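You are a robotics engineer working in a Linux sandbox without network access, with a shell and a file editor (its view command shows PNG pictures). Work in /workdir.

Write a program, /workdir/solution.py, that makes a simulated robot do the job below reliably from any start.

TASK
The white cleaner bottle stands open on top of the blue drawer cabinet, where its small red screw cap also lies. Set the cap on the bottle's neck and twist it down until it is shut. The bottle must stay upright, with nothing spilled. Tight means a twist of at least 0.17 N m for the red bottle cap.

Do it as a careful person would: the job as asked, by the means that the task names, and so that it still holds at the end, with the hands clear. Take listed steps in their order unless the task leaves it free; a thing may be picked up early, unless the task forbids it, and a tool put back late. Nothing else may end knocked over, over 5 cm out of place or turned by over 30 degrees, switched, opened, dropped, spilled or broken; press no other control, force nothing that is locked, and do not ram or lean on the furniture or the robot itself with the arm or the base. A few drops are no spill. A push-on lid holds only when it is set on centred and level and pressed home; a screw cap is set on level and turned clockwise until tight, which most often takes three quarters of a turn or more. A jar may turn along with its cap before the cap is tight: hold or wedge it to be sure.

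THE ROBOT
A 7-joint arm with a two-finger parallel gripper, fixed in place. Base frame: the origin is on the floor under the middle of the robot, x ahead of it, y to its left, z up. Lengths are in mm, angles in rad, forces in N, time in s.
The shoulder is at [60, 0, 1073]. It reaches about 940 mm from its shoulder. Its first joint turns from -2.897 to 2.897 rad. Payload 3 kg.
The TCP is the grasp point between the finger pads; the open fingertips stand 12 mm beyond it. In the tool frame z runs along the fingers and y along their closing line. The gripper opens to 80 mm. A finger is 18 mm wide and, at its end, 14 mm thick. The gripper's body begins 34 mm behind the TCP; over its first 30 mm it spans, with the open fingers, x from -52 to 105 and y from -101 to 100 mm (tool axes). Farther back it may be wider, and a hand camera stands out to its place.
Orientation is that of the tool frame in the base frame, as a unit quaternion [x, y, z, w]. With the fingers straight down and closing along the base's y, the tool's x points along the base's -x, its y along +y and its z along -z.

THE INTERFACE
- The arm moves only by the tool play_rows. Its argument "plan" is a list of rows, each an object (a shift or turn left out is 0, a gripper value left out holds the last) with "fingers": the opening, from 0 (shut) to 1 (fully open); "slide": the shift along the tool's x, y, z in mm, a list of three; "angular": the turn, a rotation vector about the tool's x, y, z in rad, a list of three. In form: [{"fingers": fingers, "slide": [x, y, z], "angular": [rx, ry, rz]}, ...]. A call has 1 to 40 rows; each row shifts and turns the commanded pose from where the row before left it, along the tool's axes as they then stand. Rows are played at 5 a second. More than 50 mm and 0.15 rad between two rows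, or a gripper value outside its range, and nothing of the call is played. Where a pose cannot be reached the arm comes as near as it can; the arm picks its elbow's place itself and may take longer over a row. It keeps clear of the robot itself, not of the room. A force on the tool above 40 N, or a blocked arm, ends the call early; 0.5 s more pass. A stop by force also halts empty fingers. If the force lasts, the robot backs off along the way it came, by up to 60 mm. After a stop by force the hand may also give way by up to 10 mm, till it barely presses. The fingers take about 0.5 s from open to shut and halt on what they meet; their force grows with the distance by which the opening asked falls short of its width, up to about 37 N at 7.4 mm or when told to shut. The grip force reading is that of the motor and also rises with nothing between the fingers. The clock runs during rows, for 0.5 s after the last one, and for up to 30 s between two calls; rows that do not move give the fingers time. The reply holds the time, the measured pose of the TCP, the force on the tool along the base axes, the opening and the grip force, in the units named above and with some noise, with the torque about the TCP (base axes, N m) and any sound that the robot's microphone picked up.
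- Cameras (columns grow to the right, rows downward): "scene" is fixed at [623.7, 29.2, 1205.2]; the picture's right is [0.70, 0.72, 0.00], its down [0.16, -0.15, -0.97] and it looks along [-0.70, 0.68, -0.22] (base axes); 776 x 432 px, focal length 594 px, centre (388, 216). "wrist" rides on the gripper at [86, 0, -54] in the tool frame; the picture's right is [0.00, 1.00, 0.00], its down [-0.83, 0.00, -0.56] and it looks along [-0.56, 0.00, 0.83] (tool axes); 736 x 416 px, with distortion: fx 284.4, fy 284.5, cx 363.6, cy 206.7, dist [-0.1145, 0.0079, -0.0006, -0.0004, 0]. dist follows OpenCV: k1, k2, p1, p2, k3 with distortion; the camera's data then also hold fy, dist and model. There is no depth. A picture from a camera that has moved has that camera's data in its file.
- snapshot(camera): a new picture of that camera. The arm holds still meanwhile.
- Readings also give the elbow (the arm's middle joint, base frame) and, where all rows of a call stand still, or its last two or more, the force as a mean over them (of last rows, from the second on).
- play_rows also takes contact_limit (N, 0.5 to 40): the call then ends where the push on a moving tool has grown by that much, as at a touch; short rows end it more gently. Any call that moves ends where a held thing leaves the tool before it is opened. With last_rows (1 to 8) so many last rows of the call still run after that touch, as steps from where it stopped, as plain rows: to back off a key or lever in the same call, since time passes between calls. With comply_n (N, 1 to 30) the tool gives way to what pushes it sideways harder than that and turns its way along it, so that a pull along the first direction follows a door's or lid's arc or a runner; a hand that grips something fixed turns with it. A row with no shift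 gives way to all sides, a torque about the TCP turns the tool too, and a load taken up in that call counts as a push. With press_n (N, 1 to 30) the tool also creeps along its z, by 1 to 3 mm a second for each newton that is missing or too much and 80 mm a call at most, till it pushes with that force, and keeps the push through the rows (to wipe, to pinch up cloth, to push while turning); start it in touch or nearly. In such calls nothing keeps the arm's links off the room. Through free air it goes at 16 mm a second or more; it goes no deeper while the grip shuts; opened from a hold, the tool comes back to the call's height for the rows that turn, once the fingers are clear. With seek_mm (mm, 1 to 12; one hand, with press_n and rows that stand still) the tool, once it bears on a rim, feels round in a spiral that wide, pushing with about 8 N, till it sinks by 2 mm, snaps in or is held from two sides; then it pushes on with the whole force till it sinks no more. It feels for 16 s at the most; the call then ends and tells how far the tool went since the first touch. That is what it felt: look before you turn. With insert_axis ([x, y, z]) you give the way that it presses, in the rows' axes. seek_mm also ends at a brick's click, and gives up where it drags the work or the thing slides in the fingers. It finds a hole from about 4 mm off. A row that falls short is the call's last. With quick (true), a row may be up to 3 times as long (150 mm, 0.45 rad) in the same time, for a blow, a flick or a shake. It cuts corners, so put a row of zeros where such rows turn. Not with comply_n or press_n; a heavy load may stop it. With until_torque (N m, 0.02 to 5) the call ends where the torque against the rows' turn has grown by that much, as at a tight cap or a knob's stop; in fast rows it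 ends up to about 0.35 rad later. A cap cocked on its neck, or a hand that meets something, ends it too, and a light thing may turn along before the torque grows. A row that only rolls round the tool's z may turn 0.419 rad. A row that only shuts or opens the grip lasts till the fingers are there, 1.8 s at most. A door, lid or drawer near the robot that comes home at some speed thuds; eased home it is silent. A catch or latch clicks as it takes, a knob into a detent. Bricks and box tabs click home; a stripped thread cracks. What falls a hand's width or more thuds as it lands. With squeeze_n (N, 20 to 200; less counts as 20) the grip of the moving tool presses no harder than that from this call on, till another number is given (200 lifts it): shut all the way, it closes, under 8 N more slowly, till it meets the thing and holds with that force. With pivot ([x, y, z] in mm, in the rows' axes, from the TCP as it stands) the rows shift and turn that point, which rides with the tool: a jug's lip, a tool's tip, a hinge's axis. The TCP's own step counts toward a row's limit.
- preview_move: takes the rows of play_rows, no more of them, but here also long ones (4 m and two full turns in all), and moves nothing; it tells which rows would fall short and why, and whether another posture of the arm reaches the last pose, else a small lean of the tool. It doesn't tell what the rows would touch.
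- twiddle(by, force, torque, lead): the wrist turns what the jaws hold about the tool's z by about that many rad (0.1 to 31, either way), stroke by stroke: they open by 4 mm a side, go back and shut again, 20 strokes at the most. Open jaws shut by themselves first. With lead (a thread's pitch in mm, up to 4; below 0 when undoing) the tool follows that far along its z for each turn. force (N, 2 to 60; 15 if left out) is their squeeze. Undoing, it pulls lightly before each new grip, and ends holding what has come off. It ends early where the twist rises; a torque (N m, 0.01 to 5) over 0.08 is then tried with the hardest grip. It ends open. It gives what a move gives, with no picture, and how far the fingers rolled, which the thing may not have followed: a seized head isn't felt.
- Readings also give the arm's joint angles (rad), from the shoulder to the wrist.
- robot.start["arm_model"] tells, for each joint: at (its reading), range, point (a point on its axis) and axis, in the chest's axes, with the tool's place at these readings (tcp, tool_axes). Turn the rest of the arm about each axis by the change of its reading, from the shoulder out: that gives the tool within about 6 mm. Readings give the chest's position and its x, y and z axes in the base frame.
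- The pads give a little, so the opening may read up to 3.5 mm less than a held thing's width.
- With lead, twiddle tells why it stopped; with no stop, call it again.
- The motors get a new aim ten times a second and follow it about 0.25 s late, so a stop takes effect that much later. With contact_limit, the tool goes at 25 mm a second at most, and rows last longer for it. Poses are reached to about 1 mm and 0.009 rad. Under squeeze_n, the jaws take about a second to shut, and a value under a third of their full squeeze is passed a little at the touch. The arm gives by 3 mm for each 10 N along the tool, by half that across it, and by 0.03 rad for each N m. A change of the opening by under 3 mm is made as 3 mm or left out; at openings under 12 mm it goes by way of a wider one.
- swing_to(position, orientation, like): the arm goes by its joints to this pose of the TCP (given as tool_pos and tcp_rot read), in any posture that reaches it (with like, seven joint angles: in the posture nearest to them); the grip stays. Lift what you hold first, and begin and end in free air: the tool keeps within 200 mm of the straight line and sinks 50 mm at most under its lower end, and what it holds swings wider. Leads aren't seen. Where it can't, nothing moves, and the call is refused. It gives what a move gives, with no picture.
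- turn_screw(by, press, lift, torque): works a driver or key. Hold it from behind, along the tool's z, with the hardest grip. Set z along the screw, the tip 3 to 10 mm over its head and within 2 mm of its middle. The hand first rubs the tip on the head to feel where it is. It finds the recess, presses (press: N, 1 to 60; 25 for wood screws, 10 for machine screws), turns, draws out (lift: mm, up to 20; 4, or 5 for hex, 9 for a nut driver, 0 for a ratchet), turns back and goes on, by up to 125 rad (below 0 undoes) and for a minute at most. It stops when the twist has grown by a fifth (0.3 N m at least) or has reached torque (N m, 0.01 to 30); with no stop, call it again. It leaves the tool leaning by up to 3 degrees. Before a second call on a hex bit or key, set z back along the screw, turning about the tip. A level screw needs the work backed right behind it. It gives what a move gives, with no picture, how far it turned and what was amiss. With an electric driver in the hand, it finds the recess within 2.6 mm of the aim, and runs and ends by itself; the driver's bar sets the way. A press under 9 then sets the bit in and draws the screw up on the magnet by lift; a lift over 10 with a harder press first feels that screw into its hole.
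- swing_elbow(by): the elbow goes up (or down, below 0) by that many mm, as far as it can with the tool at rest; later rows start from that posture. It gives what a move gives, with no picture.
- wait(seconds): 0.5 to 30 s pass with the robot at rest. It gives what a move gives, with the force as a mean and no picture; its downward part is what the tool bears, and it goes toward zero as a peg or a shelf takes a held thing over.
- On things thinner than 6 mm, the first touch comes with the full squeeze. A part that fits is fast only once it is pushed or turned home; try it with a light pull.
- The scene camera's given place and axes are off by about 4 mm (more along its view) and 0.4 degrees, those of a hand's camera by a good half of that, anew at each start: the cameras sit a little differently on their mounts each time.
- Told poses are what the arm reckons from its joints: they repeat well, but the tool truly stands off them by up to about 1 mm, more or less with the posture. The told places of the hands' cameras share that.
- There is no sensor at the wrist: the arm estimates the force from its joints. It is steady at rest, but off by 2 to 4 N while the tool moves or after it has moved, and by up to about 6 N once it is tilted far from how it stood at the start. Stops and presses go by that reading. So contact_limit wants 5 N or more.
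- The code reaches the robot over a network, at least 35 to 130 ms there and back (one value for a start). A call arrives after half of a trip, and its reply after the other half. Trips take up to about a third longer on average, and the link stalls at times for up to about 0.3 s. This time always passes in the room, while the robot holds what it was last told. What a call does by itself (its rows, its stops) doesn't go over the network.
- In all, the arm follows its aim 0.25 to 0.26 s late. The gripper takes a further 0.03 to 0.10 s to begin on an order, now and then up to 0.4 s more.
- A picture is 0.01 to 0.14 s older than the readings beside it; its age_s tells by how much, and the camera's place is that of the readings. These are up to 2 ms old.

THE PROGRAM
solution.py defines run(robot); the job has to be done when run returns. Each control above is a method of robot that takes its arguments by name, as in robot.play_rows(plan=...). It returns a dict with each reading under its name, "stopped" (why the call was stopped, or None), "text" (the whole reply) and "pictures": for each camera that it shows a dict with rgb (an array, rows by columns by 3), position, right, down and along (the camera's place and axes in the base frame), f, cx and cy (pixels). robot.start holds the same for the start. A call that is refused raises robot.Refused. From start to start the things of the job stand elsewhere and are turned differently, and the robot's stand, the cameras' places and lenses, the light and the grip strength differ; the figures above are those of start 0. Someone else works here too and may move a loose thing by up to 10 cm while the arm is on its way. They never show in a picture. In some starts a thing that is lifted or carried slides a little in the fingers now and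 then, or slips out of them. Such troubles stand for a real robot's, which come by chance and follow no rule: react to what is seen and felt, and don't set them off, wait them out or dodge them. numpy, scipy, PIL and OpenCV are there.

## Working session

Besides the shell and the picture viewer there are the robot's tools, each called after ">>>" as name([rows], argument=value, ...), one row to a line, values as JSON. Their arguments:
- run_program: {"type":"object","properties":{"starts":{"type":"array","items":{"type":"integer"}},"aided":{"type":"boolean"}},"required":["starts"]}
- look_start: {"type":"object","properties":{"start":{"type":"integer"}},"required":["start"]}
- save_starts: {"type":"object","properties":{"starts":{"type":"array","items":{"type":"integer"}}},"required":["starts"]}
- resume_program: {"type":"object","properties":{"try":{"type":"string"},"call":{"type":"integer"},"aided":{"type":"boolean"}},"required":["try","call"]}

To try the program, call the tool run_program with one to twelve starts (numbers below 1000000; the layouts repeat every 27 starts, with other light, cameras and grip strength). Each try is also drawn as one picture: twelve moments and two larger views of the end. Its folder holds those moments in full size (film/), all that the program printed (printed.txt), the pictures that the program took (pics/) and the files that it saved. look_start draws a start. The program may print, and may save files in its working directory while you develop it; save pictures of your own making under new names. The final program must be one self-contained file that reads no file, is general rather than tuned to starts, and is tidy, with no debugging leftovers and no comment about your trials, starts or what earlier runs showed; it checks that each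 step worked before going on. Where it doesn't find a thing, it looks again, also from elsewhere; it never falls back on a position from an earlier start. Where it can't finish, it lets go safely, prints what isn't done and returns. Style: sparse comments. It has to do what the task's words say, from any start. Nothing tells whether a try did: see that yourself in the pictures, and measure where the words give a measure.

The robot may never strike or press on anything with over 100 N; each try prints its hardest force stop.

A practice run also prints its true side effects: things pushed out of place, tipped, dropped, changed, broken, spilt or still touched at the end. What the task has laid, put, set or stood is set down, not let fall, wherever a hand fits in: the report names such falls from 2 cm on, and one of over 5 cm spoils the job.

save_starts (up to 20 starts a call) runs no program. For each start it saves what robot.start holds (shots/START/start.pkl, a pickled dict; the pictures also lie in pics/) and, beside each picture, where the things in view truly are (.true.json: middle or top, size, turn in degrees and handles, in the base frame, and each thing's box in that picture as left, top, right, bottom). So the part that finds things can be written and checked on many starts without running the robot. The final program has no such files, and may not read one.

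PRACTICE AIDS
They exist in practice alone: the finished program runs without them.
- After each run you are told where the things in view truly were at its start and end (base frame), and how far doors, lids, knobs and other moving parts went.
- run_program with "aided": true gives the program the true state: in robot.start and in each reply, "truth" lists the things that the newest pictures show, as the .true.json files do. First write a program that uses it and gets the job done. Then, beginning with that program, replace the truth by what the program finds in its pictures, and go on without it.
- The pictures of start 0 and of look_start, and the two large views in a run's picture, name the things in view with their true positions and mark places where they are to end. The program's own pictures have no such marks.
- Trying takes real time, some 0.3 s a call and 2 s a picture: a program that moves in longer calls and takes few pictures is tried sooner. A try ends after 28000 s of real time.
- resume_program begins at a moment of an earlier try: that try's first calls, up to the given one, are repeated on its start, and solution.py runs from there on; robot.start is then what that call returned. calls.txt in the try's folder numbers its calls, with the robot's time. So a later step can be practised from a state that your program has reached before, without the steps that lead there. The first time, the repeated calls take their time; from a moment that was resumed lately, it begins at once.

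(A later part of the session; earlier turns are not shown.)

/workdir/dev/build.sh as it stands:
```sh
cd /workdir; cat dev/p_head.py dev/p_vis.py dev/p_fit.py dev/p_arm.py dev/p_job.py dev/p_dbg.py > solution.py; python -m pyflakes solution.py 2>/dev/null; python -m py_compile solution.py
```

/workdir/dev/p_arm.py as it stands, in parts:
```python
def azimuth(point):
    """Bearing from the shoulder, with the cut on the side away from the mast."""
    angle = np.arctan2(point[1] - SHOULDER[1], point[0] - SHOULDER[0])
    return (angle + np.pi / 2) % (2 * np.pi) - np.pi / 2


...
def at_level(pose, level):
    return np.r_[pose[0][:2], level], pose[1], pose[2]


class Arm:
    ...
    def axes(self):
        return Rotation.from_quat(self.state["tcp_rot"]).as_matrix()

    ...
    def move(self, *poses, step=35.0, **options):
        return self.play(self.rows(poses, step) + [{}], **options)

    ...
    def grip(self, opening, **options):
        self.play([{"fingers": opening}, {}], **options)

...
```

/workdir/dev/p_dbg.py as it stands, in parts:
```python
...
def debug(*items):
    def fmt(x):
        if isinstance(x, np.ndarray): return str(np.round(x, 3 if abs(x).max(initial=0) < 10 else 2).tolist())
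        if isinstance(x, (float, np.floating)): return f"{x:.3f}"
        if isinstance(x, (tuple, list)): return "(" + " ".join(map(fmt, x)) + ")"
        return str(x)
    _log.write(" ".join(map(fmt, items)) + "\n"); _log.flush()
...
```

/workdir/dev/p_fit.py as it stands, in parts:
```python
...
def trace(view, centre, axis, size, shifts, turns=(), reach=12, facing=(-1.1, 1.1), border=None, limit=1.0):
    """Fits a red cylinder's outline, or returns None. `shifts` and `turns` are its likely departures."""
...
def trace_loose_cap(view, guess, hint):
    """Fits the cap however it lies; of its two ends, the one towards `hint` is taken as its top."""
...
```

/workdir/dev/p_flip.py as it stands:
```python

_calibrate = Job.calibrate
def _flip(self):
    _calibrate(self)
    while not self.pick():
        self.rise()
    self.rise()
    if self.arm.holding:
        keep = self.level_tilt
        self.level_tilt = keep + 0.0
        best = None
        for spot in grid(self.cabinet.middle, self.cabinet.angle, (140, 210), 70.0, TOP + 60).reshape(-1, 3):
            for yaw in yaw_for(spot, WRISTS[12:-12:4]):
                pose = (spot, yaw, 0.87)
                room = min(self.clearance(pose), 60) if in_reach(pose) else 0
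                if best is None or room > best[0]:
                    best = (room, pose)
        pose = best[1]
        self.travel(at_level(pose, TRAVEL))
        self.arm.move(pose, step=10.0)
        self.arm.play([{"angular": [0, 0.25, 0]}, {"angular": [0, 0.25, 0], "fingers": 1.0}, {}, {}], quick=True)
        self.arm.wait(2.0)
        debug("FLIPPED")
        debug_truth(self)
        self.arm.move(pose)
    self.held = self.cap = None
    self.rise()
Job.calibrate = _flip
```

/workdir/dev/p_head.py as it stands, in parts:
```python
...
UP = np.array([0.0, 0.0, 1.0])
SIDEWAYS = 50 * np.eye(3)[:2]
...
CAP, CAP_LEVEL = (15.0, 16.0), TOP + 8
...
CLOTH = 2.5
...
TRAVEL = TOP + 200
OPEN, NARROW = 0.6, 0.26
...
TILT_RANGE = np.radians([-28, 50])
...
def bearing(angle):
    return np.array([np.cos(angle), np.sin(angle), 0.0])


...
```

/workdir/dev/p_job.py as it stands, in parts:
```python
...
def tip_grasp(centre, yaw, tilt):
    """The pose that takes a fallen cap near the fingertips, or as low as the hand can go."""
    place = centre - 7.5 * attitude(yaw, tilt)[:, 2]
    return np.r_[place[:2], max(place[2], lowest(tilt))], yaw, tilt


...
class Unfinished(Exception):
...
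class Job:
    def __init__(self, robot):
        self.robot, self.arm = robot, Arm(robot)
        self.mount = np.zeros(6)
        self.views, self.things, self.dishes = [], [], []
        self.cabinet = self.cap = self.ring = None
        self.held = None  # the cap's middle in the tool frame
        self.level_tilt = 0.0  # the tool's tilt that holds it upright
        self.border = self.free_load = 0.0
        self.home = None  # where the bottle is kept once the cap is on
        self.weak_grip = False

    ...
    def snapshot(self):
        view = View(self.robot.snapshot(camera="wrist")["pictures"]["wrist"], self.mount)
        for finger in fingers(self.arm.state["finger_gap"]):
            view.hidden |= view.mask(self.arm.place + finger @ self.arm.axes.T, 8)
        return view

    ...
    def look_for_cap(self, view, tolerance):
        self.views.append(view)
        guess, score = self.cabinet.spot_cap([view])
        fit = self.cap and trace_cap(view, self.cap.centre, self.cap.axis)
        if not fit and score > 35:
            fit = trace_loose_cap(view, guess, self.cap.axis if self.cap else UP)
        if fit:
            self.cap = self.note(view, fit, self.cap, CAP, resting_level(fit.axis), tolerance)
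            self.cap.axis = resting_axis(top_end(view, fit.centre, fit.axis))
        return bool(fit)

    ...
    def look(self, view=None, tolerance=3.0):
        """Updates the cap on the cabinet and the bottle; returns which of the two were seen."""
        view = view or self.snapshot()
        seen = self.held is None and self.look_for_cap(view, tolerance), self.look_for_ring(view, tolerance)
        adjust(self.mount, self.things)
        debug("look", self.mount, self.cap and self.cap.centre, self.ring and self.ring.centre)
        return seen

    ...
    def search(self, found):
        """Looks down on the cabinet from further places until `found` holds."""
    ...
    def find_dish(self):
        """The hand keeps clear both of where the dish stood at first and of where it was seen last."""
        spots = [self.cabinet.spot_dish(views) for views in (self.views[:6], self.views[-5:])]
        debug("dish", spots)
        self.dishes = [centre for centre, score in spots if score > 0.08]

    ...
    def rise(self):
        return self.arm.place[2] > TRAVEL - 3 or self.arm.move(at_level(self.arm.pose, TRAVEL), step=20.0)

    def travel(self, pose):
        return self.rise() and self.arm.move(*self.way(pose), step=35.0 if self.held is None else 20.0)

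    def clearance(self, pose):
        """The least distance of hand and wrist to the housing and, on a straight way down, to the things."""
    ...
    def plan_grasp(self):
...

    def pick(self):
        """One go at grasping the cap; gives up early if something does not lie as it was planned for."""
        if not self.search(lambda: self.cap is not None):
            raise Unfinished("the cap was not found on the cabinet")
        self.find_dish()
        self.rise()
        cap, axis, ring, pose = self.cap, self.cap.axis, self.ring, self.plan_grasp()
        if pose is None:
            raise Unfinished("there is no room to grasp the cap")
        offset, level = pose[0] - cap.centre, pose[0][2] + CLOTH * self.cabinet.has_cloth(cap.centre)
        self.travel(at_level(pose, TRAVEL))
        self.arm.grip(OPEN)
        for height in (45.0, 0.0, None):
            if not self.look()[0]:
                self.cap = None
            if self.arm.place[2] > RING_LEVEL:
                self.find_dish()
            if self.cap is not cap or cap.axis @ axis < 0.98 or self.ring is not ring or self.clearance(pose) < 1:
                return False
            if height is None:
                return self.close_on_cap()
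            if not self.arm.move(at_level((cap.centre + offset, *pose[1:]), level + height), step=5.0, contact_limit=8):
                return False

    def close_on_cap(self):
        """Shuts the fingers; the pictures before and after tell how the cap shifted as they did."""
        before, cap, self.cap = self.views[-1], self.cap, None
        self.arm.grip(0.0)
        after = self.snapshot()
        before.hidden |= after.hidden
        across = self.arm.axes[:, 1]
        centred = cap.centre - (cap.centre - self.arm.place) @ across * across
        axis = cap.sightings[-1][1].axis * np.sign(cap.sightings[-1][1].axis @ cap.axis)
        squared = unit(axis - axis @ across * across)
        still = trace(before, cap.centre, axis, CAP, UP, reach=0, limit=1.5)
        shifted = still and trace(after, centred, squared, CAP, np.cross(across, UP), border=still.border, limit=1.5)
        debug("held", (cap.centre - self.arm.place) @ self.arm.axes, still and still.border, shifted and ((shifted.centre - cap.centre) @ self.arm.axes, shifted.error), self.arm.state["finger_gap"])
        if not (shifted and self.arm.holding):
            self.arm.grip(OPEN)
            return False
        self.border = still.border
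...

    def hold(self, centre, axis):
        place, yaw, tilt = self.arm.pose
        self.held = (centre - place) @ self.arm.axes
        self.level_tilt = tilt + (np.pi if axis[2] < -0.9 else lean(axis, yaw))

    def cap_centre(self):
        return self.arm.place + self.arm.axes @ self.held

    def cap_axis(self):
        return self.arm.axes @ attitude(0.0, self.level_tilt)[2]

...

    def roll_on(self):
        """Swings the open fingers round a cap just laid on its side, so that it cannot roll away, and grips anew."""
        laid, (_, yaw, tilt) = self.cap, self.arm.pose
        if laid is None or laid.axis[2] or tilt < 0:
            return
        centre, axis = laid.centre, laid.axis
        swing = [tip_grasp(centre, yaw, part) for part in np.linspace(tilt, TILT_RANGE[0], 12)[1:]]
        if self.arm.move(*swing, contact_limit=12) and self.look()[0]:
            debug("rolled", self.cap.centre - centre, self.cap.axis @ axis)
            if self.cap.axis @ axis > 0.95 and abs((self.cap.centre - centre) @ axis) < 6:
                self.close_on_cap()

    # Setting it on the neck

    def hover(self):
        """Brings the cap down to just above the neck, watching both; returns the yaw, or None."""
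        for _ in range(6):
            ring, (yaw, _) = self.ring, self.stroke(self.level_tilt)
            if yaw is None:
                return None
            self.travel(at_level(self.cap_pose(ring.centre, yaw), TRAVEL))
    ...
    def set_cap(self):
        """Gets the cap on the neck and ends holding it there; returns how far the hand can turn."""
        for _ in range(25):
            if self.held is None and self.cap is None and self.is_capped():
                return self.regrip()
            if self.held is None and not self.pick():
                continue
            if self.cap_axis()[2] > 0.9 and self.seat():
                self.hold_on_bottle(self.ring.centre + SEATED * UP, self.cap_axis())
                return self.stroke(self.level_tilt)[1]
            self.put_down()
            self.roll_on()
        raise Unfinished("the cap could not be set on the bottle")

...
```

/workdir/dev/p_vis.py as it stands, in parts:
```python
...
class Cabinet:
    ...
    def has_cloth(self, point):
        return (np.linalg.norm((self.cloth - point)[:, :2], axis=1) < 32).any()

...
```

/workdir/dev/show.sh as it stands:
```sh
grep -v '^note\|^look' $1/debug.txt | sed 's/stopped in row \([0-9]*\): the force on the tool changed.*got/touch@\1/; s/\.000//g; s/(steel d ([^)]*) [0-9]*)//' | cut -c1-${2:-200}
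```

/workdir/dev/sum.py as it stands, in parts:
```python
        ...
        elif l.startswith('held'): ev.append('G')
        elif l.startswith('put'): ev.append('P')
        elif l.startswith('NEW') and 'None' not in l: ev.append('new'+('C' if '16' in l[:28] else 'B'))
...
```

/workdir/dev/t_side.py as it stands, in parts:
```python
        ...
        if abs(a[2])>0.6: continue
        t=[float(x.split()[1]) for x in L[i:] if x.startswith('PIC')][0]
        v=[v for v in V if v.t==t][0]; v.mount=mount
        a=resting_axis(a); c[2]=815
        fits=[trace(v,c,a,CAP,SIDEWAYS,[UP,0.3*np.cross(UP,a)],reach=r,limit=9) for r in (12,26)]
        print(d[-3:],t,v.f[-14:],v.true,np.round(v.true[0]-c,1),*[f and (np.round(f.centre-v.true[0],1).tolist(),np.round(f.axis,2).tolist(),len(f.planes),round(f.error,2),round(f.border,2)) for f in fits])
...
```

View /tmp/a.png

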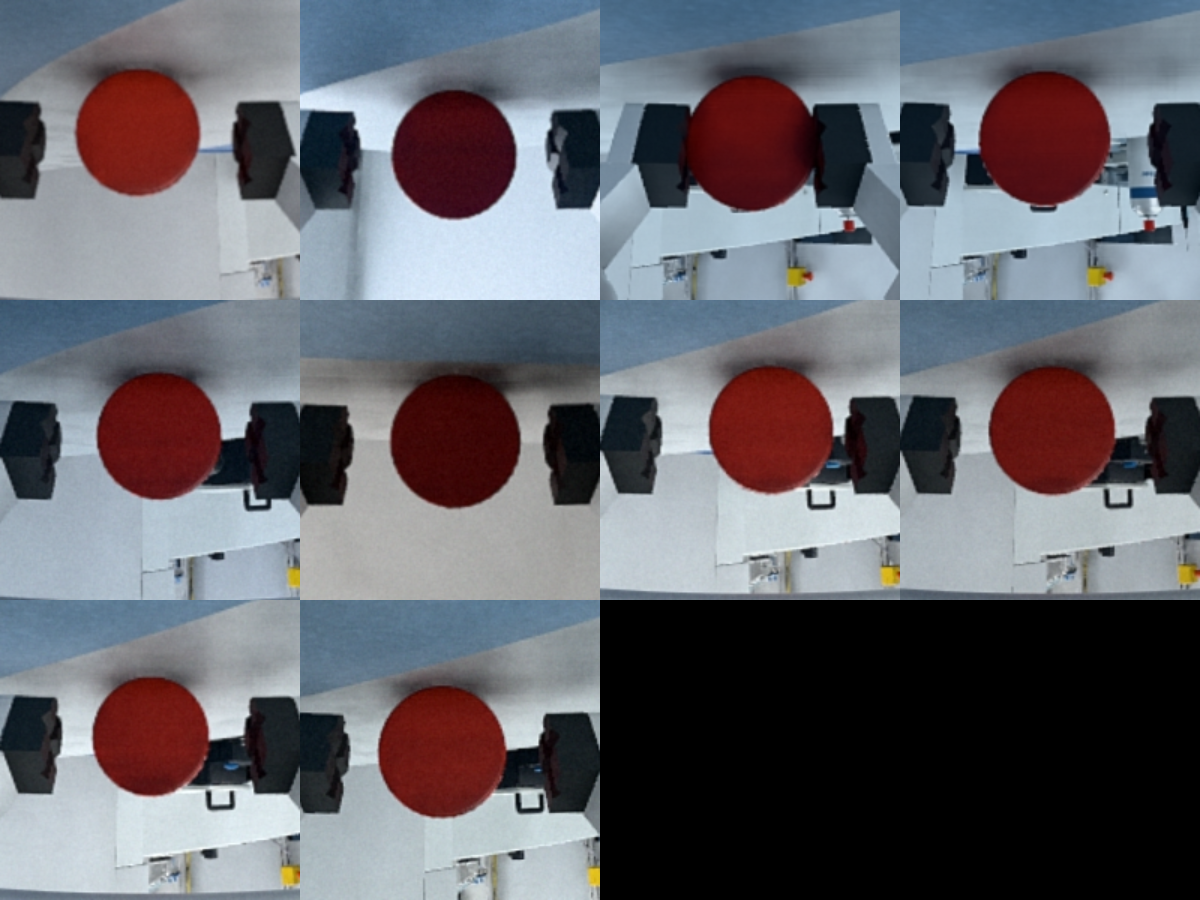

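```bash
cd /workdir; python - <<'E'
s=open('dev/t_side.py').read()
s=s.replace("fits=[trace(v,c,a,CAP,SIDEWAYS,[UP,0.3*np.cross(UP,a)],reach=r,limit=9) for r in (12,26)]",
"b=[float(re.findall(r'\\] (\\S+)',x)[0]) for x in L[:i] if x.startswith('held') and 'None' not in x][-1]; print(b,end=' '); fits=[trace(v,c,a,CAP,[*SIDEWAYS,2*UP],reach=26,border=b,limit=9)]")
s=s.replace("t=[float(x.split()[1]) for x in L[i:] if x.startswith('PIC')][0]","t=[float(x.split()[1]) for x in L[i:] if x.startswith('PIC')][0]; mount=np.array([float(x) for x in re.findall(r'\\[(.*?)\\]',[x for x in L[:i] if x.startswith('look')][-1])[0].split(',')])")
open('dev/t_side.py','w').write(s)
E
python dev/t_side.py 044
```

```text
0.375 347 115.6 /073_wrist.png (array([201., 556., 815.]), 89) [-1.8  3.8  0. ] ([-2.0, -0.5, -1.0], [0.61, -0.79, 0.0], 72, np.float64(0.21), np.float64(0.38))
1.078 348 134.1 /091_wrist.png (array([ 52., 741., 815.]), 88) [-5.2  0.5  0. ] ([2.0, 1.2, 1.4], [1.0, -0.06, 0.0], 72, np.float64(0.47), np.float64(1.07))
0.348 349 123.4 /152_wrist.png (array([145., 485., 815.]), 89) [-0.4  1.8  0. ] ([-4.3, 0.5, 0.2], [0.86, -0.52, 0.0], 68, np.float64(0.47), np.float64(0.36))
0.405 349 251.4 /150_wrist.png (array([144., 487., 815.]), 90) [-2.9  3.8  0. ] ([-1.7, -0.5, -0.4], [0.86, -0.52, 0.0], 72, np.float64(0.36), np.float64(0.41))
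0.291 350 109.1 /073_wrist.png (array([ 92., 603., 815.]), 90) [-2.8  1.1  0. ] ([-2.3, 1.5, -0.7], [0.75, -0.67, 0.0], 72, np.float64(0.29), np.float64(0.29))
0.352 351 117.5 /073_wrist.png (array([385., 557., 815.]), 90) [3.2 2.4 0. ] ([0.8, 0.6, -1.1], [-0.99, -0.14, 0.0], 70, np.float64(0.38), np.float64(0.35))
0.284 352 125.9 /081_wrist.png (array([ 93., 480., 815.]), 90) [-5.6 -1.2  0. ] ([-1.1, 1.2, -0.7], [0.73, -0.68, 0.0], 63, np.float64(0.29), np.float64(0.29))
0.38 352 184.2 /115_wrist.png (array([ 96., 483., 815.]), 90) [-2.5  1.9  0. ] ([-0.7, 0.0, -0.5], [0.73, -0.68, 0.0], 72, np.float64(0.36), np.float64(0.38))
0.367 352 292.4 /174_wrist.png (array([ 89., 489., 815.]), 90) [-9.   7.4  0. ] ([-1.0, 0.8, -0.8], [0.73, -0.68, 0.0], 72, np.float64(0.3), np.float64(0.37))
0.247 353 112.7 /072_wrist.png (array([ 99., 493., 815.]), 90) [-2.7  3.4  0. ] ([-0.0, 1.7, -1.3], [0.73, -0.69, 0.0], 66, np.float64(0.32), np.float64(0.25))
```

```bash
cd /workdir; python - <<'E'
p='dev/p_job.py'; s=open(p).read()
def rep(a,b):
    global s
    assert s.count(a)==1,(a,s.count(a))
    s=s.replace(a,b)
a=s.index('    def pick(self):'); b=s.index('    def hold(self, centre, axis):')
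s=s[:a]+'''    def pick(self):
        """One go at grasping the cap; gives up early if something does not lie as it was planned for."""
        if not self.search(lambda: self.cap is not None):
            raise Unfinished("the cap was not found on the cabinet")
        self.find_dish()
        self.rise()
        cap, axis, ring, pose = self.cap, self.cap.axis, self.ring, self.plan_grasp()
        if pose is None:
            debug("NO ROOM")
            self.cap = None
            return False
        offset, level = pose[0] - cap.centre, pose[0][2] + CLOTH * self.cabinet.has_cloth(cap.centre)
        self.travel(at_level(pose, TRAVEL))
        self.arm.grip(OPEN)
        for height in (45.0, 0.0):
            if not self.look()[0]:
                self.cap = None
            self.find_dish()
            if self.cap is not cap or cap.axis @ axis < 0.98 or self.ring is not ring or self.clearance(pose) < 1:
                return False
            if not self.arm.move(at_level((cap.centre + offset, *pose[1:]), level + height), step=5.0, contact_limit=8):
                return False
        return self.grip_standing() if axis[2] > 0 else self.close_on(cap.centre, cap.axis)

    def close_on(self, centre, axis):
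        """Shuts the fingers, which centres the cap between them."""
        self.arm.grip(0.0)
        self.cap = None
        if not self.arm.holding:
            self.arm.grip(OPEN)
            return False
        self.hold(centre, axis)
        self.held[1] = 0.0
        debug("held", self.held, self.arm.state["finger_gap"])
        return True

    def grip_standing(self):
        """Grips the upright cap; the pictures before and after tell how it shifted as the fingers shut."""
        cap, before = self.cap, self.snapshot()
        if not self.look(before)[0]:
            self.cap = None
        if self.cap is not cap or cap.axis[2] <= 0:
            return False
        axis = cap.sightings[-1][1].axis
        if not self.close_on(cap.centre, axis):
            return False
        after = self.snapshot()
        before.hidden |= after.hidden
        still = trace(before, cap.centre, axis, CAP, UP, reach=0, limit=1.5)
        shifted = still and trace(after, self.cap_centre(), self.cap_axis(), CAP, np.cross(self.arm.axes[:, 1], UP),
                                  border=still.border, limit=1.5)
        debug("shifted", still and still.border, shifted and ((shifted.centre - cap.centre) @ self.arm.axes, shifted.error))
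        if not shifted:
            self.arm.grip(OPEN)
            self.held = None
            return False
        self.border = still.border
        self.hold(shifted.centre, axis)
        return True

'''+s[b:]
a=s.index('    def roll_on(self):'); b=s.index('    # Setting it on the neck')
s=s[:a]+'''    def regrasp_lying(self):
        """Swings the open fingers round a cap just laid on its side, so that it cannot roll away, and grips anew."""
        cap, (_, yaw, tilt) = self.cap, self.arm.pose
        if cap is None or cap.axis[2] or tilt < 0:
            return
        swing = [tip_grasp(cap.centre, yaw, part) for part in np.linspace(tilt, TILT_RANGE[0], 12)[1:]]
        fit = self.arm.move(*swing, contact_limit=12) and trace(
            self.snapshot(), cap.centre, cap.axis, CAP, [*SIDEWAYS, 2 * UP], reach=26, border=self.border, limit=1.5)
        debug("rolled", fit and (fit.centre - cap.centre, fit.error))
        if fit and np.linalg.norm(fit.centre - cap.centre) < 15:
            self.arm.move(tip_grasp(fit.centre, yaw, TILT_RANGE[0]), step=3.0, contact_limit=8)
            self.close_on(fit.centre, cap.axis)

'''+s[b:]
rep("            self.roll_on()\n","            self.regrasp_lying()\n")
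rep('''        self.views.append(view)
        guess, score''','''        if view.told_place[2] > TRAVEL - 10:
            self.overviews.append(view)
        guess, score''')
rep("self.views, self.things, self.dishes = [], [], []","self.overviews, self.things, self.dishes = [], [], []")
rep("(self.views[:6], self.views[-5:])","(self.overviews[:6], self.overviews[-5:])")
rep("        self.border = self.free_load = 0.0\n","        self.border = 0.3  # how much larger the held cap looks than it is\n        self.free_load = 0.0\n")
rep('''            fit = trace_loose_cap(view, guess, self.cap.axis if self.cap else UP)
''','''            fit = trace_loose_cap(view, guess, self.cap.axis if self.cap else UP - 2 * bearing(azimuth(guess)))
''')
open(p,'w').write(s)
E
grep -n "self.views" dev/p_job.py dev/p_flip.py dev/p_shift.py dev/p_dbg.py; cat dev/p_shift.py
```

```text
_rng = None
def _displace(job, thing, tag):
    global _rng
    if _rng is None: _rng = np.random.default_rng(int(abs(job.robot.start["pictures"]["wrist"]["f"]) * 1000))
    while True:
        centre = thing.centre + _rng.uniform(70, 100) * bearing(_rng.uniform(0, 7))
        if job.cabinet.holds(centre, 30) and job.cabinet.housing_distance(centre) > 90: break
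    debug("SHIFT", tag, centre - thing.centre)
    return Thing(thing.size, thing.level, centre, thing.axis)
def _once(name, change):
    old = getattr(Job, name)
    def new(self, *a):
        if not hasattr(self, "_" + name):
            setattr(self, "_" + name, True); change(self)
        return old(self, *a)
    setattr(Job, name, new)
def _ring(tag):
    def change(job):
        job.ring = _displace(job, job.ring, tag)
        if job.home is not None: job.home = job.ring.centre.copy()
    return change
def _cap(job):
    if job.cap: job.cap = _displace(job, job.cap, "cap")
_once("calibrate", lambda job: job.ring and _ring("calib")(job))
_once("pick", _cap)
_once("hover", _ring("hover"))
_once("regrip", _ring("regrip"))
```

```bash
cd /workdir; sh dev/build.sh; cat dev/p_flip.py >> solution.py; sed -i "s/elif l.startswith('put'): ev.append('P')/elif l.startswith('put'): ev.append('P')\n        elif l.startswith('NO ROOM'): ev.append('NOROOM')\n        elif l.startswith('rolled'): ev.append('R?' if 'None' in l or 'False' in l else 'R')\n        elif l.startswith('shifted') and 'None' in l: ev.append('noshift')/" dev/sum.py; python -m py_compile solution.py
```

```text
(no output)
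```

>>> run_program(starts=[348,349,352,353,354,355,356,357,358,359,360,361], aided=true)

```text
start 348: the program ran to its end; ended at 495 s after 275 calls; force stops 1, the hardest at 40 N; side effects: none; picture: runs/045_start348/film.png
truly, at the start (base frame, mm): cleaner bottle middle [337.0, 383.0, 874.0], turned -168.0 degrees; steel dish middle [293.0, 477.0, 825.0], turned -135.0 degrees; red bottle cap middle [308.0, 633.0, 808.0], turned -135.0 degrees
truly, at the end (base frame, mm): cleaner bottle middle [332.0, 388.0, 874.0], turned 139.0 degrees; red bottle cap middle [332.0, 388.0, 944.0], turned 124.0 degrees; steel dish middle [293.0, 477.0, 825.0], turned -135.0 degrees
truly, parts that move: top cabinet drawer slides from 0 (shut) to 420 (open) mm: 0 at the start, 0 to 0 on the way, 0 at the end
The cap is on the bottle and tight, at about 0.19 N m.

start 349: the program ran to its end; ended at 413 s after 223 calls; force stops 0; side effects: none; picture: runs/045_start349/film.png
truly, at the start (base frame, mm): cleaner bottle middle [120.0, 721.0, 874.0], turned 154.0 degrees; blue wiping cloth middle [292.0, 482.0, 801.0], its own corners [[166.0, 360.0, 801.0], [405.0, 355.0, 802.0], [412.0, 597.0, 801.0], [173.0, 601.0, 801.0]], 100% lying open; red bottle cap middle [228.0, 670.0, 808.0], turned 0.0 degrees
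truly, at the end (base frame, mm): cleaner bottle middle [116.0, 717.0, 874.0], turned 139.0 degrees; red bottle cap middle [116.0, 717.0, 944.0], turned -167.0 degrees; steel dish middle [348.0, 770.0, 825.0], turned 0.0 degrees; tub lid middle [-90.0, 750.0, 776.0], turned 0.0 degrees; blue wiping cloth middle [280.0, 481.0, 801.0], its own corners [[157.0, 357.0, 801.0], [396.0, 356.0, 802.0], [399.0, 598.0, 801.0], [160.0, 599.0, 801.0]], 100% lying open; parts tub middle [-90.0, 750.0, 749.0], turned 0.0 degrees
The cap is on the bottle and tight, at about 0.25 N m.

start 352: the program ran to its end; ended at 444 s after 243 calls; force stops 0; side effects: none; picture: runs/045_start352/film.png
truly, at the start (base frame, mm): cleaner bottle middle [45.0, 755.0, 874.0], turned -135.0 degrees; sponge middle [-140.0, 580.0, 736.0]
truly, at the end (base frame, mm): cleaner bottle middle [39.0, 752.0, 874.0], turned -173.0 degrees; red bottle cap middle [39.0, 752.0, 944.0], turned -35.0 degrees; steel dish middle [273.0, 770.0, 825.0], turned 0.0 degrees; tub lid middle [-140.0, 750.0, 776.0], turned 0.0 degrees; parts tub middle [-140.0, 750.0, 749.0], turned 0.0 degrees; label printer plug middle [-140.0, 925.0, 753.0], turned 0.0 degrees
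truly, parts that move: print button slides from 0 (shut) to 3 (open) mm: -0 at the start, -0 to -0 on the way, -0 at the end
The cap is on the bottle and tight, at about 0.21 N m.

start 353: the program ran to its end; ended at 442 s after 238 calls; force stops 2, the hardest at 40 N; side effects: none; picture: runs/045_start353/film.png
truly, at the start (base frame, mm): cleaner bottle middle [203.0, 692.0, 874.0], turned -136.0 degrees
truly, at the end (base frame, mm): cleaner bottle middle [202.0, 695.0, 874.0], turned -159.0 degrees; red bottle cap middle [202.0, 695.0, 944.0], turned 133.0 degrees; steel dish middle [220.0, 812.0, 825.0], turned 0.0 degrees; blue wiping cloth middle [242.0, 482.0, 801.0], its own corners [[116.0, 360.0, 801.0], [355.0, 355.0, 802.0], [362.0, 597.0, 801.0], [123.0, 601.0, 801.0]], 100% lying open
truly, parts that move: top cabinet drawer slides from 0 (shut) to 420 (open) mm: 0 at the start, 0 to 0 on the way, 0 at the end
The cap is on the bottle and tight, at about 0.20 N m.

start 354: the program ran to its end; ended at 382 s after 212 calls; force stops 0; side effects: none; picture: runs/045_start354/film.png
truly, at the start (base frame, mm): cleaner bottle middle [135.0, 754.0, 874.0], turned -147.0 degrees; blue wiping cloth middle [292.0, 482.0, 801.0], its own corners [[166.0, 360.0, 801.0], [405.0, 355.0, 802.0], [412.0, 597.0, 801.0], [173.0, 601.0, 801.0]], 100% lying open; red bottle cap middle [117.0, 670.0, 808.0], turned 0.0 degrees; steel dish middle [237.0, 770.0, 825.0], turned 0.0 degrees
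truly, at the end (base frame, mm): cleaner bottle middle [139.0, 757.0, 874.0], turned -168.0 degrees; red bottle cap middle [139.0, 757.0, 944.0], turned 74.0 degrees; steel dish middle [237.0, 770.0, 825.0], turned 0.0 degrees; tub lid middle [-90.0, 750.0, 776.0], turned 0.0 degrees; blue wiping cloth middle [294.0, 484.0, 801.0], its own corners [[165.0, 366.0, 801.0], [403.0, 354.0, 802.0], [418.0, 595.0, 801.0], [180.0, 607.0, 801.0]], 100% lying open; parts tub middle [-90.0, 750.0, 749.0], turned 0.0 degrees
truly, parts that move: print button slides from 0 (shut) to 3 (open) mm: -0 at the start, -0 to -0 on the way, -0 at the end
The cap is on the bottle and tight, at about 0.25 N m.

start 355: the program ran to its end; ended at 418 s after 222 calls; force stops 0; side effects: none; picture: runs/045_start355/film.png
truly, at the start (base frame, mm): cleaner bottle middle [461.0, 665.0, 874.0], turned 94.0 degrees
truly, at the end (base frame, mm): cleaner bottle middle [459.0, 668.0, 874.0], turned 70.0 degrees; red bottle cap middle [459.0, 668.0, 944.0], turned 45.0 degrees; steel dish middle [451.0, 820.0, 825.0], turned 0.0 degrees; blue wiping cloth middle [290.0, 529.0, 801.0], its own corners [[169.0, 402.0, 801.0], [408.0, 406.0, 802.0], [407.0, 648.0, 801.0], [168.0, 644.0, 801.0]], 100% lying open
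truly, parts that move: top cabinet drawer slides from 0 (shut) to 420 (open) mm: 0 at the start, 0 to 0 on the way, 0 at the end
The cap is on the bottle and tight, at about 0.21 N m.

start 356: the program ran to its end; ended at 335 s after 178 calls; force stops 0; side effects: none; picture: runs/045_start356/film.png
truly, at the start (base frame, mm): cleaner bottle middle [233.0, 717.0, 874.0], turned 64.0 degrees; blue wiping cloth middle [342.0, 532.0, 801.0], its own corners [[216.0, 410.0, 801.0], [455.0, 405.0, 802.0], [462.0, 647.0, 801.0], [223.0, 651.0, 801.0]], 100% lying open
truly, at the end (base frame, mm): cleaner bottle middle [231.0, 716.0, 874.0], turned 40.0 degrees; red bottle cap middle [231.0, 716.0, 944.0], turned -47.0 degrees; steel dish middle [275.0, 820.0, 825.0], turned 0.0 degrees; blue wiping cloth middle [342.0, 532.0, 801.0], its own corners [[216.0, 410.0, 801.0], [455.0, 405.0, 802.0], [462.0, 647.0, 801.0], [223.0, 651.0, 801.0]], 100% lying open; tub lid middle [-40.0, 800.0, 776.0], turned 0.0 degrees
truly, parts that move: top cabinet drawer slides from 0 (shut) to 420 (open) mm: 0 at the start, 0 to 0 on the way, 0 at the end
The cap is on the bottle and tight, at about 0.21 N m.

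start 357: the program ran to its end; ended at 516 s after 314 calls; force stops 0; side effects: none; picture: runs/045_start357/film.png
truly, at the start (base frame, mm): cleaner bottle middle [18.0, 820.0, 874.0], turned 132.0 degrees; blue wiping cloth middle [242.0, 532.0, 801.0], its own corners [[116.0, 410.0, 801.0], [355.0, 405.0, 802.0], [362.0, 647.0, 801.0], [123.0, 651.0, 801.0]], 100% lying open
truly, at the end (base frame, mm): cleaner bottle middle [19.0, 822.0, 874.0], turned 110.0 degrees; red bottle cap middle [19.0, 822.0, 944.0], turned -15.0 degrees; tub lid middle [-140.0, 800.0, 776.0], turned 0.0 degrees; steel dish middle [220.0, 889.0, 825.0], turned 0.0 degrees; parts tub middle [-140.0, 800.0, 749.0], turned 0.0 degrees; sponge middle [-140.0, 630.0, 736.0]; blue wiping cloth middle [242.0, 532.0, 801.0], its own corners [[116.0, 410.0, 801.0], [355.0, 405.0, 802.0], [362.0, 647.0, 801.0], [123.0, 651.0, 801.0]], 100% lying open
truly, parts that move: print button slides from 0 (shut) to 3 (open) mm: -0 at the start, -0 to -0 on the way, -0 at the end; label printer lid turns from 0 (shut) to 100 (open) degrees: -0 at the start, -0 to -0 on the way, -0 at the end
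The cap is on the bottle and tight, at about 0.32 N m.

start 358: the program ran to its end; ended at 491 s after 261 calls; force stops 0; side effects: none; picture: runs/045_start358/film.png
truly, at the start (base frame, mm): cleaner bottle middle [26.0, 685.0, 874.0], turned 126.0 degrees; blue wiping cloth middle [242.0, 482.0, 801.0], its own corners [[116.0, 360.0, 801.0], [355.0, 355.0, 802.0], [362.0, 597.0, 801.0], [123.0, 601.0, 801.0]], 100% lying open
truly, at the end (base frame, mm): cleaner bottle middle [22.0, 686.0, 874.0], turned 101.0 degrees; red bottle cap middle [22.0, 686.0, 944.0], turned 36.0 degrees; tub lid middle [-140.0, 750.0, 776.0], turned 0.0 degrees; parts tub middle [-140.0, 750.0, 749.0], turned 0.0 degrees; sponge middle [-140.0, 580.0, 736.0]; blue wiping cloth middle [242.0, 482.0, 801.0], its own corners [[116.0, 361.0, 801.0], [355.0, 355.0, 802.0], [362.0, 596.0, 801.0], [124.0, 602.0, 801.0]], 100% lying open
truly, parts that move: top cabinet drawer slides from 0 (shut) to 420 (open) mm: 0 at the start, 0 to 0 on the way, 0 at the end; print button slides from 0 (shut) to 3 (open) mm: -0 at the start, -0 to -0 on the way, -0 at the end
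The cap is on the bottle and tight, at about 0.24 N m.

start 359: the program ran to its end; ended at 444 s after 242 calls; force stops 0; side effects: none; picture: runs/045_start359/film.png
truly, at the start (base frame, mm): cleaner bottle middle [239.0, 758.0, 874.0], turned -155.0 degrees; sponge middle [-90.0, 580.0, 736.0]; job card middle [-270.0, 590.0, 720.0], turned -3.0 degrees; flux remover spray button middle [-435.0, 670.0, 862.0], slid to -0.0 (shut 0.0, open 3.0); tub lid middle [-90.0, 750.0, 776.0], turned 0.0 degrees; blue ink pad middle [-215.0, 690.0, 726.0], turned 0.0 degrees; print button middle [-307.0, 750.0, 784.0], slid to -0.0 (shut 0.0, open 3.0)
truly, at the end (base frame, mm): cleaner bottle middle [242.0, 760.0, 874.0], turned -177.0 degrees; red bottle cap middle [242.0, 760.0, 944.0], turned 125.0 degrees; steel dish middle [432.0, 770.0, 825.0], turned 0.0 degrees; blue wiping cloth middle [292.0, 482.0, 801.0], its own corners [[166.0, 360.0, 801.0], [405.0, 355.0, 802.0], [412.0, 597.0, 801.0], [173.0, 601.0, 801.0]], 100% lying open
truly, parts that move: flux remover spray button slides from 0 (shut) to 3 (open) mm: -0 at the start, -0 to -0 on the way, -0 at the end; print button slides from 0 (shut) to 3 (open) mm: -0 at the start, -0 to -0 on the way, -0 at the end; top cabinet drawer slides from 0 (shut) to 420 (open) mm: 0 at the start, 0 to 0 on the way, 0 at the end
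The cap is on the bottle and tight, at about 0.19 N m.

start 360: the program ran to its end; ended at 413 s after 230 calls; force stops 0; side effects: none; picture: runs/045_start360/film.png
truly, at the start (base frame, mm): cleaner bottle middle [287.0, 745.0, 874.0], turned -122.0 degrees
truly, at the end (base frame, mm): cleaner bottle middle [289.0, 743.0, 874.0], turned -146.0 degrees; red bottle cap middle [289.0, 743.0, 944.0], turned 23.0 degrees; steel dish middle [220.0, 843.0, 825.0], turned 0.0 degrees; blue wiping cloth middle [242.0, 482.0, 801.0], its own corners [[116.0, 359.0, 801.0], [355.0, 355.0, 802.0], [362.0, 597.0, 801.0], [123.0, 601.0, 801.0]], 100% lying open
truly, parts that move: top cabinet drawer slides from 0 (shut) to 420 (open) mm: 0 at the start, 0 to 0 on the way, 0 at the end
The cap is on the bottle and tight, at about 0.23 N m.

start 361: the program ran to its end; ended at 453 s after 253 calls; force stops 0; side effects: none; picture: runs/045_start361/film.png
truly, at the start (base frame, mm): cleaner bottle middle [174.0, 719.0, 874.0], turned 135.0 degrees; blue wiping cloth middle [292.0, 482.0, 801.0], its own corners [[166.0, 360.0, 801.0], [405.0, 355.0, 802.0], [412.0, 597.0, 801.0], [173.0, 601.0, 801.0]], 100% lying open
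truly, at the end (base frame, mm): cleaner bottle middle [171.0, 719.0, 874.0], turned 102.0 degrees; red bottle cap middle [171.0, 719.0, 944.0], turned 27.0 degrees; steel dish middle [425.0, 770.0, 825.0], turned 0.0 degrees; blue wiping cloth middle [292.0, 482.0, 801.0], its own corners [[166.0, 359.0, 801.0], [405.0, 355.0, 802.0], [412.0, 597.0, 801.0], [173.0, 601.0, 801.0]], 100% lying open; tub lid middle [-90.0, 750.0, 776.0], turned 0.0 degrees
truly, parts that move: top cabinet drawer slides from 0 (shut) to 420 (open) mm: 0 at the start, 0 to 0 on the way, 0 at the end
The cap is on the bottle and tight, at about 0.26 N m.
```

```bash
cd /workdir; python dev/sum.py 045; sh dev/show.sh runs/045_start349 200 | awk '/FLIPPED/{f=1} f' | grep -v '^dish\|^hollow' | head -40;  sh dev/show.sh runs/045_start357 200 | grep 'gauge\|TRUE\|turned' | tail -40
```

```text
start348 G [C@62s>132,748 t180] |? |? newB newB newB G P [C@158s>53,741 t89] R G P [C@192s>56,740 t0] G s t16 H | | g-.01/.52 (477) | g.04/.49 (495) g.04/.90 (509) g.26/.74 (514) g.25/.82 (514) g.09/.66 (514) g.19/1.69 (514) | OK 0.19 N m.
start349 G [C@63s>182,482 t178] |? |? newB G P [C@118s>141,487 t90] R G P [C@152s>145,484 t0] newB G t24 t14 | | g.03/.60 (140) g.13/.32 (158) g.18/.08 (164) g.23/.15 (172) g.25/.79 (172) | OK 0.25 N m.
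start352 G [C@68s>139,475 t178] |? |? G P [C@118s>96,485 t89] R G P [C@150s>98,481 t0] G t15 | | g-.02/.54 (143) g.03/1.12 (159) g.14/.65 (174) g.15/.49 (176) g.25/1.16 (178) g.21/1.28 (178) | g.21/.30 (179) | OK 0.21 N m.
start353 STOP( stopped in row 1: the force on the tool pass) STOP( stopped in row 11: the force on the tool pas) G [C@108s>152,475 t180] |? |? G P [C@163s>99,493 t89] R G P [C@195s>101,490 t0] G t22 t22 t23 t23 t23 t23 t13 | | g.02/.19 (207) g.04/.07 (224) g.23/.02 (239) g.25/.31 (240) g.20/.61 (241) | OK 0.20 N m.
start354 G [C@60s>207,478 t180] |? |? G P [C@114s>145,484 t90] R G P [C@145s>154,478 t0] newC newB G newB t26 t17 s | | g-.03/.55 (319) g.12/.31 (335) g.24/.40 (349) g.24/.18 (350) g.25/.47 (350) | OK 0.25 N m.
start355 G [C@61s>196,528 t179] |? |? G P [C@109s>241,660 t176] R [C@120s>233,636 t178] |? |? G P [C@165s>219,674 t90] R G P [C@197s>152,604 t0] G s t15 | | g.03/.62 (662) g.06/.52 (679) g.23/.09 (694) g.21/.32 (696) g.21/1.00 (697) | OK 0.21 N m.
start356 G |? |? G P [C@114s>478,461 t0] G t16 | | g.00/.16 (74) g.06/.55 (90) g.26/.89 (103) g.24/.18 (103) g.21/.04 (103) | OK 0.21 N m.
start357 G [C@59s>191,512 t90] |? |? G P [C@120s>102,600 t0] G t15 | | g.01/.02 (432) g.22/.42 (448) g.26/.45 (451) | g.14/.38 (450) WEAK | g.16/1.22 (451) | g.32/.13 (451) | OK 0.32 N m.
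start358 G [C@61s>144,478 t179] |? |? newB newB G P [C@138s>127,481 t180] R [C@149s>158,477 t180] |? |? G P [C@205s>94,478 t90] R G P [C@239s>99,414 t0] G t15 | | g.01/.62 (372) g.10/.63 (388) g.20/.93 (401) g.19/.71 (404) g.24/1.09 (404) | OK 0.24 N m.
start359 G [C@61s>203,480 t180] |? |? newB G P [C@127s>148,414 t90] R G P [C@159s>154,412 t0] G newB P [C@202s>437,617 t0] G t23 t23 t23 t23 t14 | | g.01/.27 (271) g-.03/.50 (288) g.18/.99 (304) g.20/.23 (307) g.19/.69 (307) | OK 0.19 N m.
start360 G [C@61s>150,465 t180] |? |? G P [C@117s>96,626 t90] R G P [C@149s>99,622 t0] G t24 t26 t25 t25 t16 | | g.03/.47 (44) g.10/.41 (60) g.25/.31 (72) g.22/.86 (74) g.23/.38 (75) | OK 0.23 N m.
start361 G [C@61s>201,483 t180] |? |? newB G P [C@120s>438,553 t89] R G P [C@158s>151,554 t0] G t15 | | g.01/.97 (433) g.06/.18 (451) g.16/.86 (464) g.18/1.41 (464) H | g.27/.51 (466) g.26/.59 (468) | OK 0.26 N m.
FLIPPED
TRUE rel 0 bottle 154 (120 721 874) 0 cap 21 (182 482 810) 178
PIC 63.800 ([117.9, 720.7, 1026.2] 4.636 -0.006) -0.061 ((cleaner (120 721 874) 0)  (red bot (182 482 810) 178))
inspect 0.430 ([-0.13, 0.086, 0.0] 0.100) None
inspect 0.446 ([-0.13, 0.086, 0.0] 0.100) None
PIC 67.200 ([286.4, 688.0, 1090.2] 3.489 0.002) 0.791 ((cleaner (120 721 874) 0)  (red bot (182 482 810) 178))
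PIC 71.500 ([286.7, 688.3, 1090.1] 5.298 0.005) -0.939 ((cleaner (120 721 874) 0)  (red bot (182 482 810) 178))
NEW THING (15 16) [179.89, 480.51, 808.0] [0.0, 0.0, 1.0] 0.076 None
option -75.633 ([180.47, 477.11, 816.99] 4.868 -0.489) 58.750
PIC 78.100 ([179.6, 476.4, 1000.5] 4.866 -0.489) -0.829 ((cleaner (120 721 874) 0) (red bot (182 482 810) 178) )
NEW THING (14.800 2) [120.55, 711.98, 931.4] [0.0, 0.0, 1.0] 0.111 [118.63, 720.76, 931.4]
option -75.633 ([181.41, 477.67, 816.99] 4.866 -0.489) 58.752
PIC 81.500 ([181.6, 477.5, 999.5] 4.866 -0.487) -0.827 ((cleaner (120 721 874) 0) (red bot (182 482 810) 178) )
PIC 88.500 ([181.9, 477.7, 863.5] 4.866 -0.487) -1.852 ((cleaner (120 721 874) 0) (red bot (182 482 810) 178) )
held [1.28, 0.0, 10.76] 28.300
option -6.100 ([138.62, 487.63, 822.27] 5.735 0.873) 58.512
STOP 111.700 [138.6, 487.7, 822.2] touch@15 () (1.709 0.559 -0.075 2.030 -0.684 1.230 -0.494)
put [146.33, 482.99, 816.24] [0.835, -0.509, -0.209] touch@15 0
TRUE rel -39 bottle 154 (120 721 874) 0 cap 60 (146 483 816) 103
PIC 118.700 ([149.6, 481.2, 820.8] 5.737 -0.490) -1.960 ((cleaner (120 721 874) 0) (red bot (141 487 815) 90) )
rolled ([-6.3, 3.281, -0.556] 0.441)
held [0.126, 0.0, 7.798] 28.800
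option -6.100 ([141.18, 486.06, 817.96] 5.735 0.873) 59.660
put [145.7, 482.73, 811.53] [0.174, -0.107, 0.979] None 0
TRUE rel -43 bottle 154 (120 721 874) 0 cap 64 (144 484 813) 12
option 8 ([145.7, 482.73, 814.0] 4.937 0) 128.636
PIC 152.200 ([145.8, 483.2, 1000.3] 4.943 -0.002) -0.611 ((cleaner (120 721 874) 0) (red bot (145 484 808) 0) )
NEW THING (14.800 2) [118.65, 720.87, 930.89] [0.0, 0.0, 1.0] 0.113 [120.44, 712.47, 930.89]
option 8 ([143.46, 483.06, 814.0] 4.941 0) 135.904
PIC 155.900 ([143.7, 482.4, 1000.3] 4.943 -0.002) -0.613 ((cleaner (120 721 874) 0) (red bot (145 484 808) 0) )
PIC 163.200 ([143.2, 482.8, 858.3] 4.941 0.001) 0.017 ((cleaner (120 721 874) 0) (red bot (145 484 808) 0) )
PIC 166.500 ([143.2, 482.8, 813.9] 4.941 -0) 0.115 ((cleaner (120 721 874) 0) (red bot (145 484 808) 0) )
held [-0.765, 0.0, 7.178] 28.800
PIC 168.200 ([143.2, 482.7, 814.2] 4.941 0) 0.117 ((cleaner (120 721 874) 0) (red bot (143 483 809) 0) )
shifted 0.358 ([-1.14, 0.062, 0.0] 1.169)
PIC 175 ([121.3, 720.8, 1000.9] 5.776 -0.002) -0.820 ((cleaner (120 721 874) 0) (red bot (121 721 996) 0) )
hold (0.766 0.888 -0.009 0.179 33) 28.800
PIC 176.800 ([120.1, 719.9, 980.6] 5.784 -0.001) -0.817 ((cleaner (120 721 874) 0) (red bot (120 720 975) 0) )
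hold (0.409 1.452 -0.010 0.173 33) 28.800
PIC 178.500 ([120.9, 718.9, 967.4] 5.782 0.001) -0.815 ((cleaner (120 721 874) 0) (red bot (121 719 962) 0) )
TRUE rel 0 bottle 132 (18 820 874) 0 cap 98 (191 512 815) 90
TRUE rel 218 bottle 132 (18 820 874) 0 cap -120 (102 600 813) 5
TRUE rel 188 bottle 132 (19 819 874) 0 cap -90 (19 820 947) 0
turned 0.500
turned 1
turned 1.500
TRUE rel 273 bottle 131 (18 820 874) 0 cap -176 (18 819 946) 0
turned 2
turned 2.500
turned 3
TRUE rel 358 bottle 131 (19 820 874) 0 cap 99 (19 820 945) 0
turned 3.500
turned 4
turned 4.300
gauge 0.010 0.029 (2 1.600 32.300)
TRUE rel 432 bottle 130 (19 820 874) 0 cap 24 (19 820 944) 0
turned 4.600
gauge 0.220 0.426 (0.600 0.500 34.700)
TRUE rel 448 bottle 129 (19 820 874) 0 cap 7 (19 820 943) 0
turned 4.750
gauge 0.260 0.451 (0.200 -0.400 33.100)
TRUE rel 451 bottle 125 (20 820 874) 0 cap 0 (20 820 943) 0
TRUE rel 450 bottle 124 (19 820 874) 0 cap 0 (19 820 944) 0
turned 4.900
gauge 0.140 0.384 (1 1.100 28.100)
TRUE rel 450 bottle 121 (19 820 874) 0 cap -3 (19 820 943) 0
TRUE rel 451 bottle 122 (19 820 874) 0 cap -3 (19 820 944) 0
turned 5.050
gauge 0.160 1.223 (0.300 1.900 31)
TRUE rel 451 bottle 113 (20 822 874) 0 cap -12 (20 822 943) 0
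TRUE rel 451 bottle 113 (19 821 874) 0 cap -12 (19 821 944) 0
turned 5.200
gauge 0.320 0.132 (2.300 -2.700 34.200)
TRUE rel 451 bottle 110 (19 822 874) 0 cap -15 (19 822 943) 0
TRUE rel 451 bottle 110 (19 822 874) 0 cap -15 (19 822 944) 0
```

```bash
cd /workdir; head -30 runs/045_start353/debug.txt | cut -c1-330; head -14 runs/045_start353/calls.txt | cut -c1-200; head -14 runs/044_start353/calls.txt | cut -c1-200
```

```text
PIC 3.900 ([81.8, 379.0, 1199.9] 3.953 -0.001) 0.689 ((cleaner (203.000 692.000 874.000) 0))
PIC 6.100 ([80.9, 379.4, 1200.5] 4.660 0.001) 0.047 ((cleaner (203.000 692.000 874.000) 0))
PIC 8.200 ([82.1, 379.6, 1199.5] 5.354 0.002) -0.586 ((cleaner (203.000 692.000 874.000) 0))
note (15.000 16.000) [102.6, 712.78, 808.0] [0.0, 0.0, 1.0] 72 0.883 0.140 None
NEW THING (15.000 16.000) [102.6, 712.78, 808.0] [0.0, 0.0, 1.0] 0.140 None
hollow 5.273 [0.0, 0.0, 1.0] 1.000 1.739 0.082
note (14.800 2.000) [206.45, 694.7, 931.0] [0.0, 0.0, 1.0] 39 -1.646 0.106 None
NEW THING (14.800 2.000) [206.45, 694.7, 931.0] [0.0, 0.0, 1.0] 0.106 None
look [0.0, -0.001, 0.001, 0.0, -0.0, -0.0] [102.65, 712.72, 808.0] [206.45, 694.65, 931.0]
note (15.000 16.000) [102.25, 715.97, 808.0] [0.0, 0.0, 1.0] 72 1.047 0.102 [102.65, 712.72, 808.0]
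hollow 5.053 [0.0, 0.0, 1.0] 1.000 1.883 0.059
note (14.800 2.000) [205.87, 697.24, 931.0] [0.0, 0.0, 1.0] 39 -1.683 0.146 [206.45, 694.65, 931.0]
look [1.129, -0.982, -0.295, 0.002, 0.003, 0.001] [99.35, 712.89, 807.98] [202.99, 693.82, 931.07]
note (15.000 16.000) [99.24, 713.56, 807.98] [0.0, 0.0, 1.0] 72 0.769 0.186 [99.35, 712.89, 807.98]
hollow 5.268 [0.0, 0.0, 1.0] 1.000 1.748 0.053
note (14.800 2.000) [202.5, 694.48, 931.07] [0.0, 0.0, 1.0] 39 -1.154 0.095 [202.99, 693.82, 931.07]
look [1.696, -1.527, -0.34, 0.001, 0.003, 0.001] [98.74, 713.07, 807.94] [202.19, 693.72, 931.15]
PIC 12.600 ([202.3, 693.5, 1024.6] 5.504 -0.003) -1.100 ((cleaner (203.000 692.000 874.000) 0) (red bot (100.000 712.000 808.000) 0) (steel d (220.000 812.000 825.000) 0))
note (15.000 16.000) [99.97, 713.27, 807.94] [0.0, 0.0, 1.0] 72 0.652 0.176 [98.74, 713.07, 807.94]
hollow 10.862 [0.0, 0.0, 1.0] 1.000 1.393 0.102
note (14.800 2.000) [202.64, 693.98, 931.15] [0.0, 0.0, 1.0] 39 -0.084 0.117 [202.19, 693.72, 931.15]
look [1.971, -1.585, -0.666, 0.001, 0.001, 0.003] [99.53, 713.62, 807.59] [202.8, 693.72, 931.46]
PIC 15.600 ([202.5, 693.5, 1025.6] 4.513 0.002) -0.154 ((cleaner (203.000 692.000 874.000) 0) (red bot (100.000 712.000 808.000) 0) (steel d (220.000 812.000 825.000) 0))
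note (15.000 16.000) [99.94, 713.72, 807.59] [0.0, 0.0, 1.0] 72 0.464 0.152 [99.53, 713.62, 807.59]
hollow 12.613 [0.0, 0.0, 1.0] 1.000 1.259 0.116
note (14.800 2.000) [203.35, 694.09, 931.46] [0.0, 0.0, 1.0] 40 -0.091 0.143 [202.8, 693.72, 931.46]
look [1.955, -2.337, -0.603, -0.0, 0.001, 0.004] [100.06, 713.5, 807.66] [203.31, 693.38, 931.47]
PIC 18.700 ([202.9, 693.4, 1025.2] 3.514 0.000) 0.785 ((cleaner (203.000 692.000 874.000) 0) (red bot (100.000 712.000 808.000) 0) (steel d (220.000 812.000 825.000) 0))
note (15.000 16.000) [99.96, 713.95, 807.66] [0.0, 0.0, 1.0] 62 0.555 0.180 [100.06, 713.5, 807.66]
hollow 15.070 [0.0, 0.0, 1.0] 1.000 1.185 0.103
1 0.1 s preview_move
2 1.7 s play_rows
3 3.9 s play_rows
4 4.0 s snapshot
5 6.1 s play_rows
6 6.2 s snapshot
7 8.2 s play_rows
8 8.3 s snapshot
9 12.6 s play_rows
10 12.7 s snapshot
11 15.6 s play_rows
12 15.7 s snapshot
13 18.7 s play_rows
14 18.8 s snapshot
1 0.1 s preview_move
2 1.7 s play_rows
3 3.9 s play_rows
4 4.0 s snapshot
5 6.1 s play_rows
6 6.2 s snapshot
7 8.2 s play_rows
8 8.3 s snapshot
9 12.5 s play_rows
10 12.6 s snapshot
11 15.6 s play_rows
12 15.7 s snapshot
13 18.7 s play_rows
14 18.8 s snapshot
```

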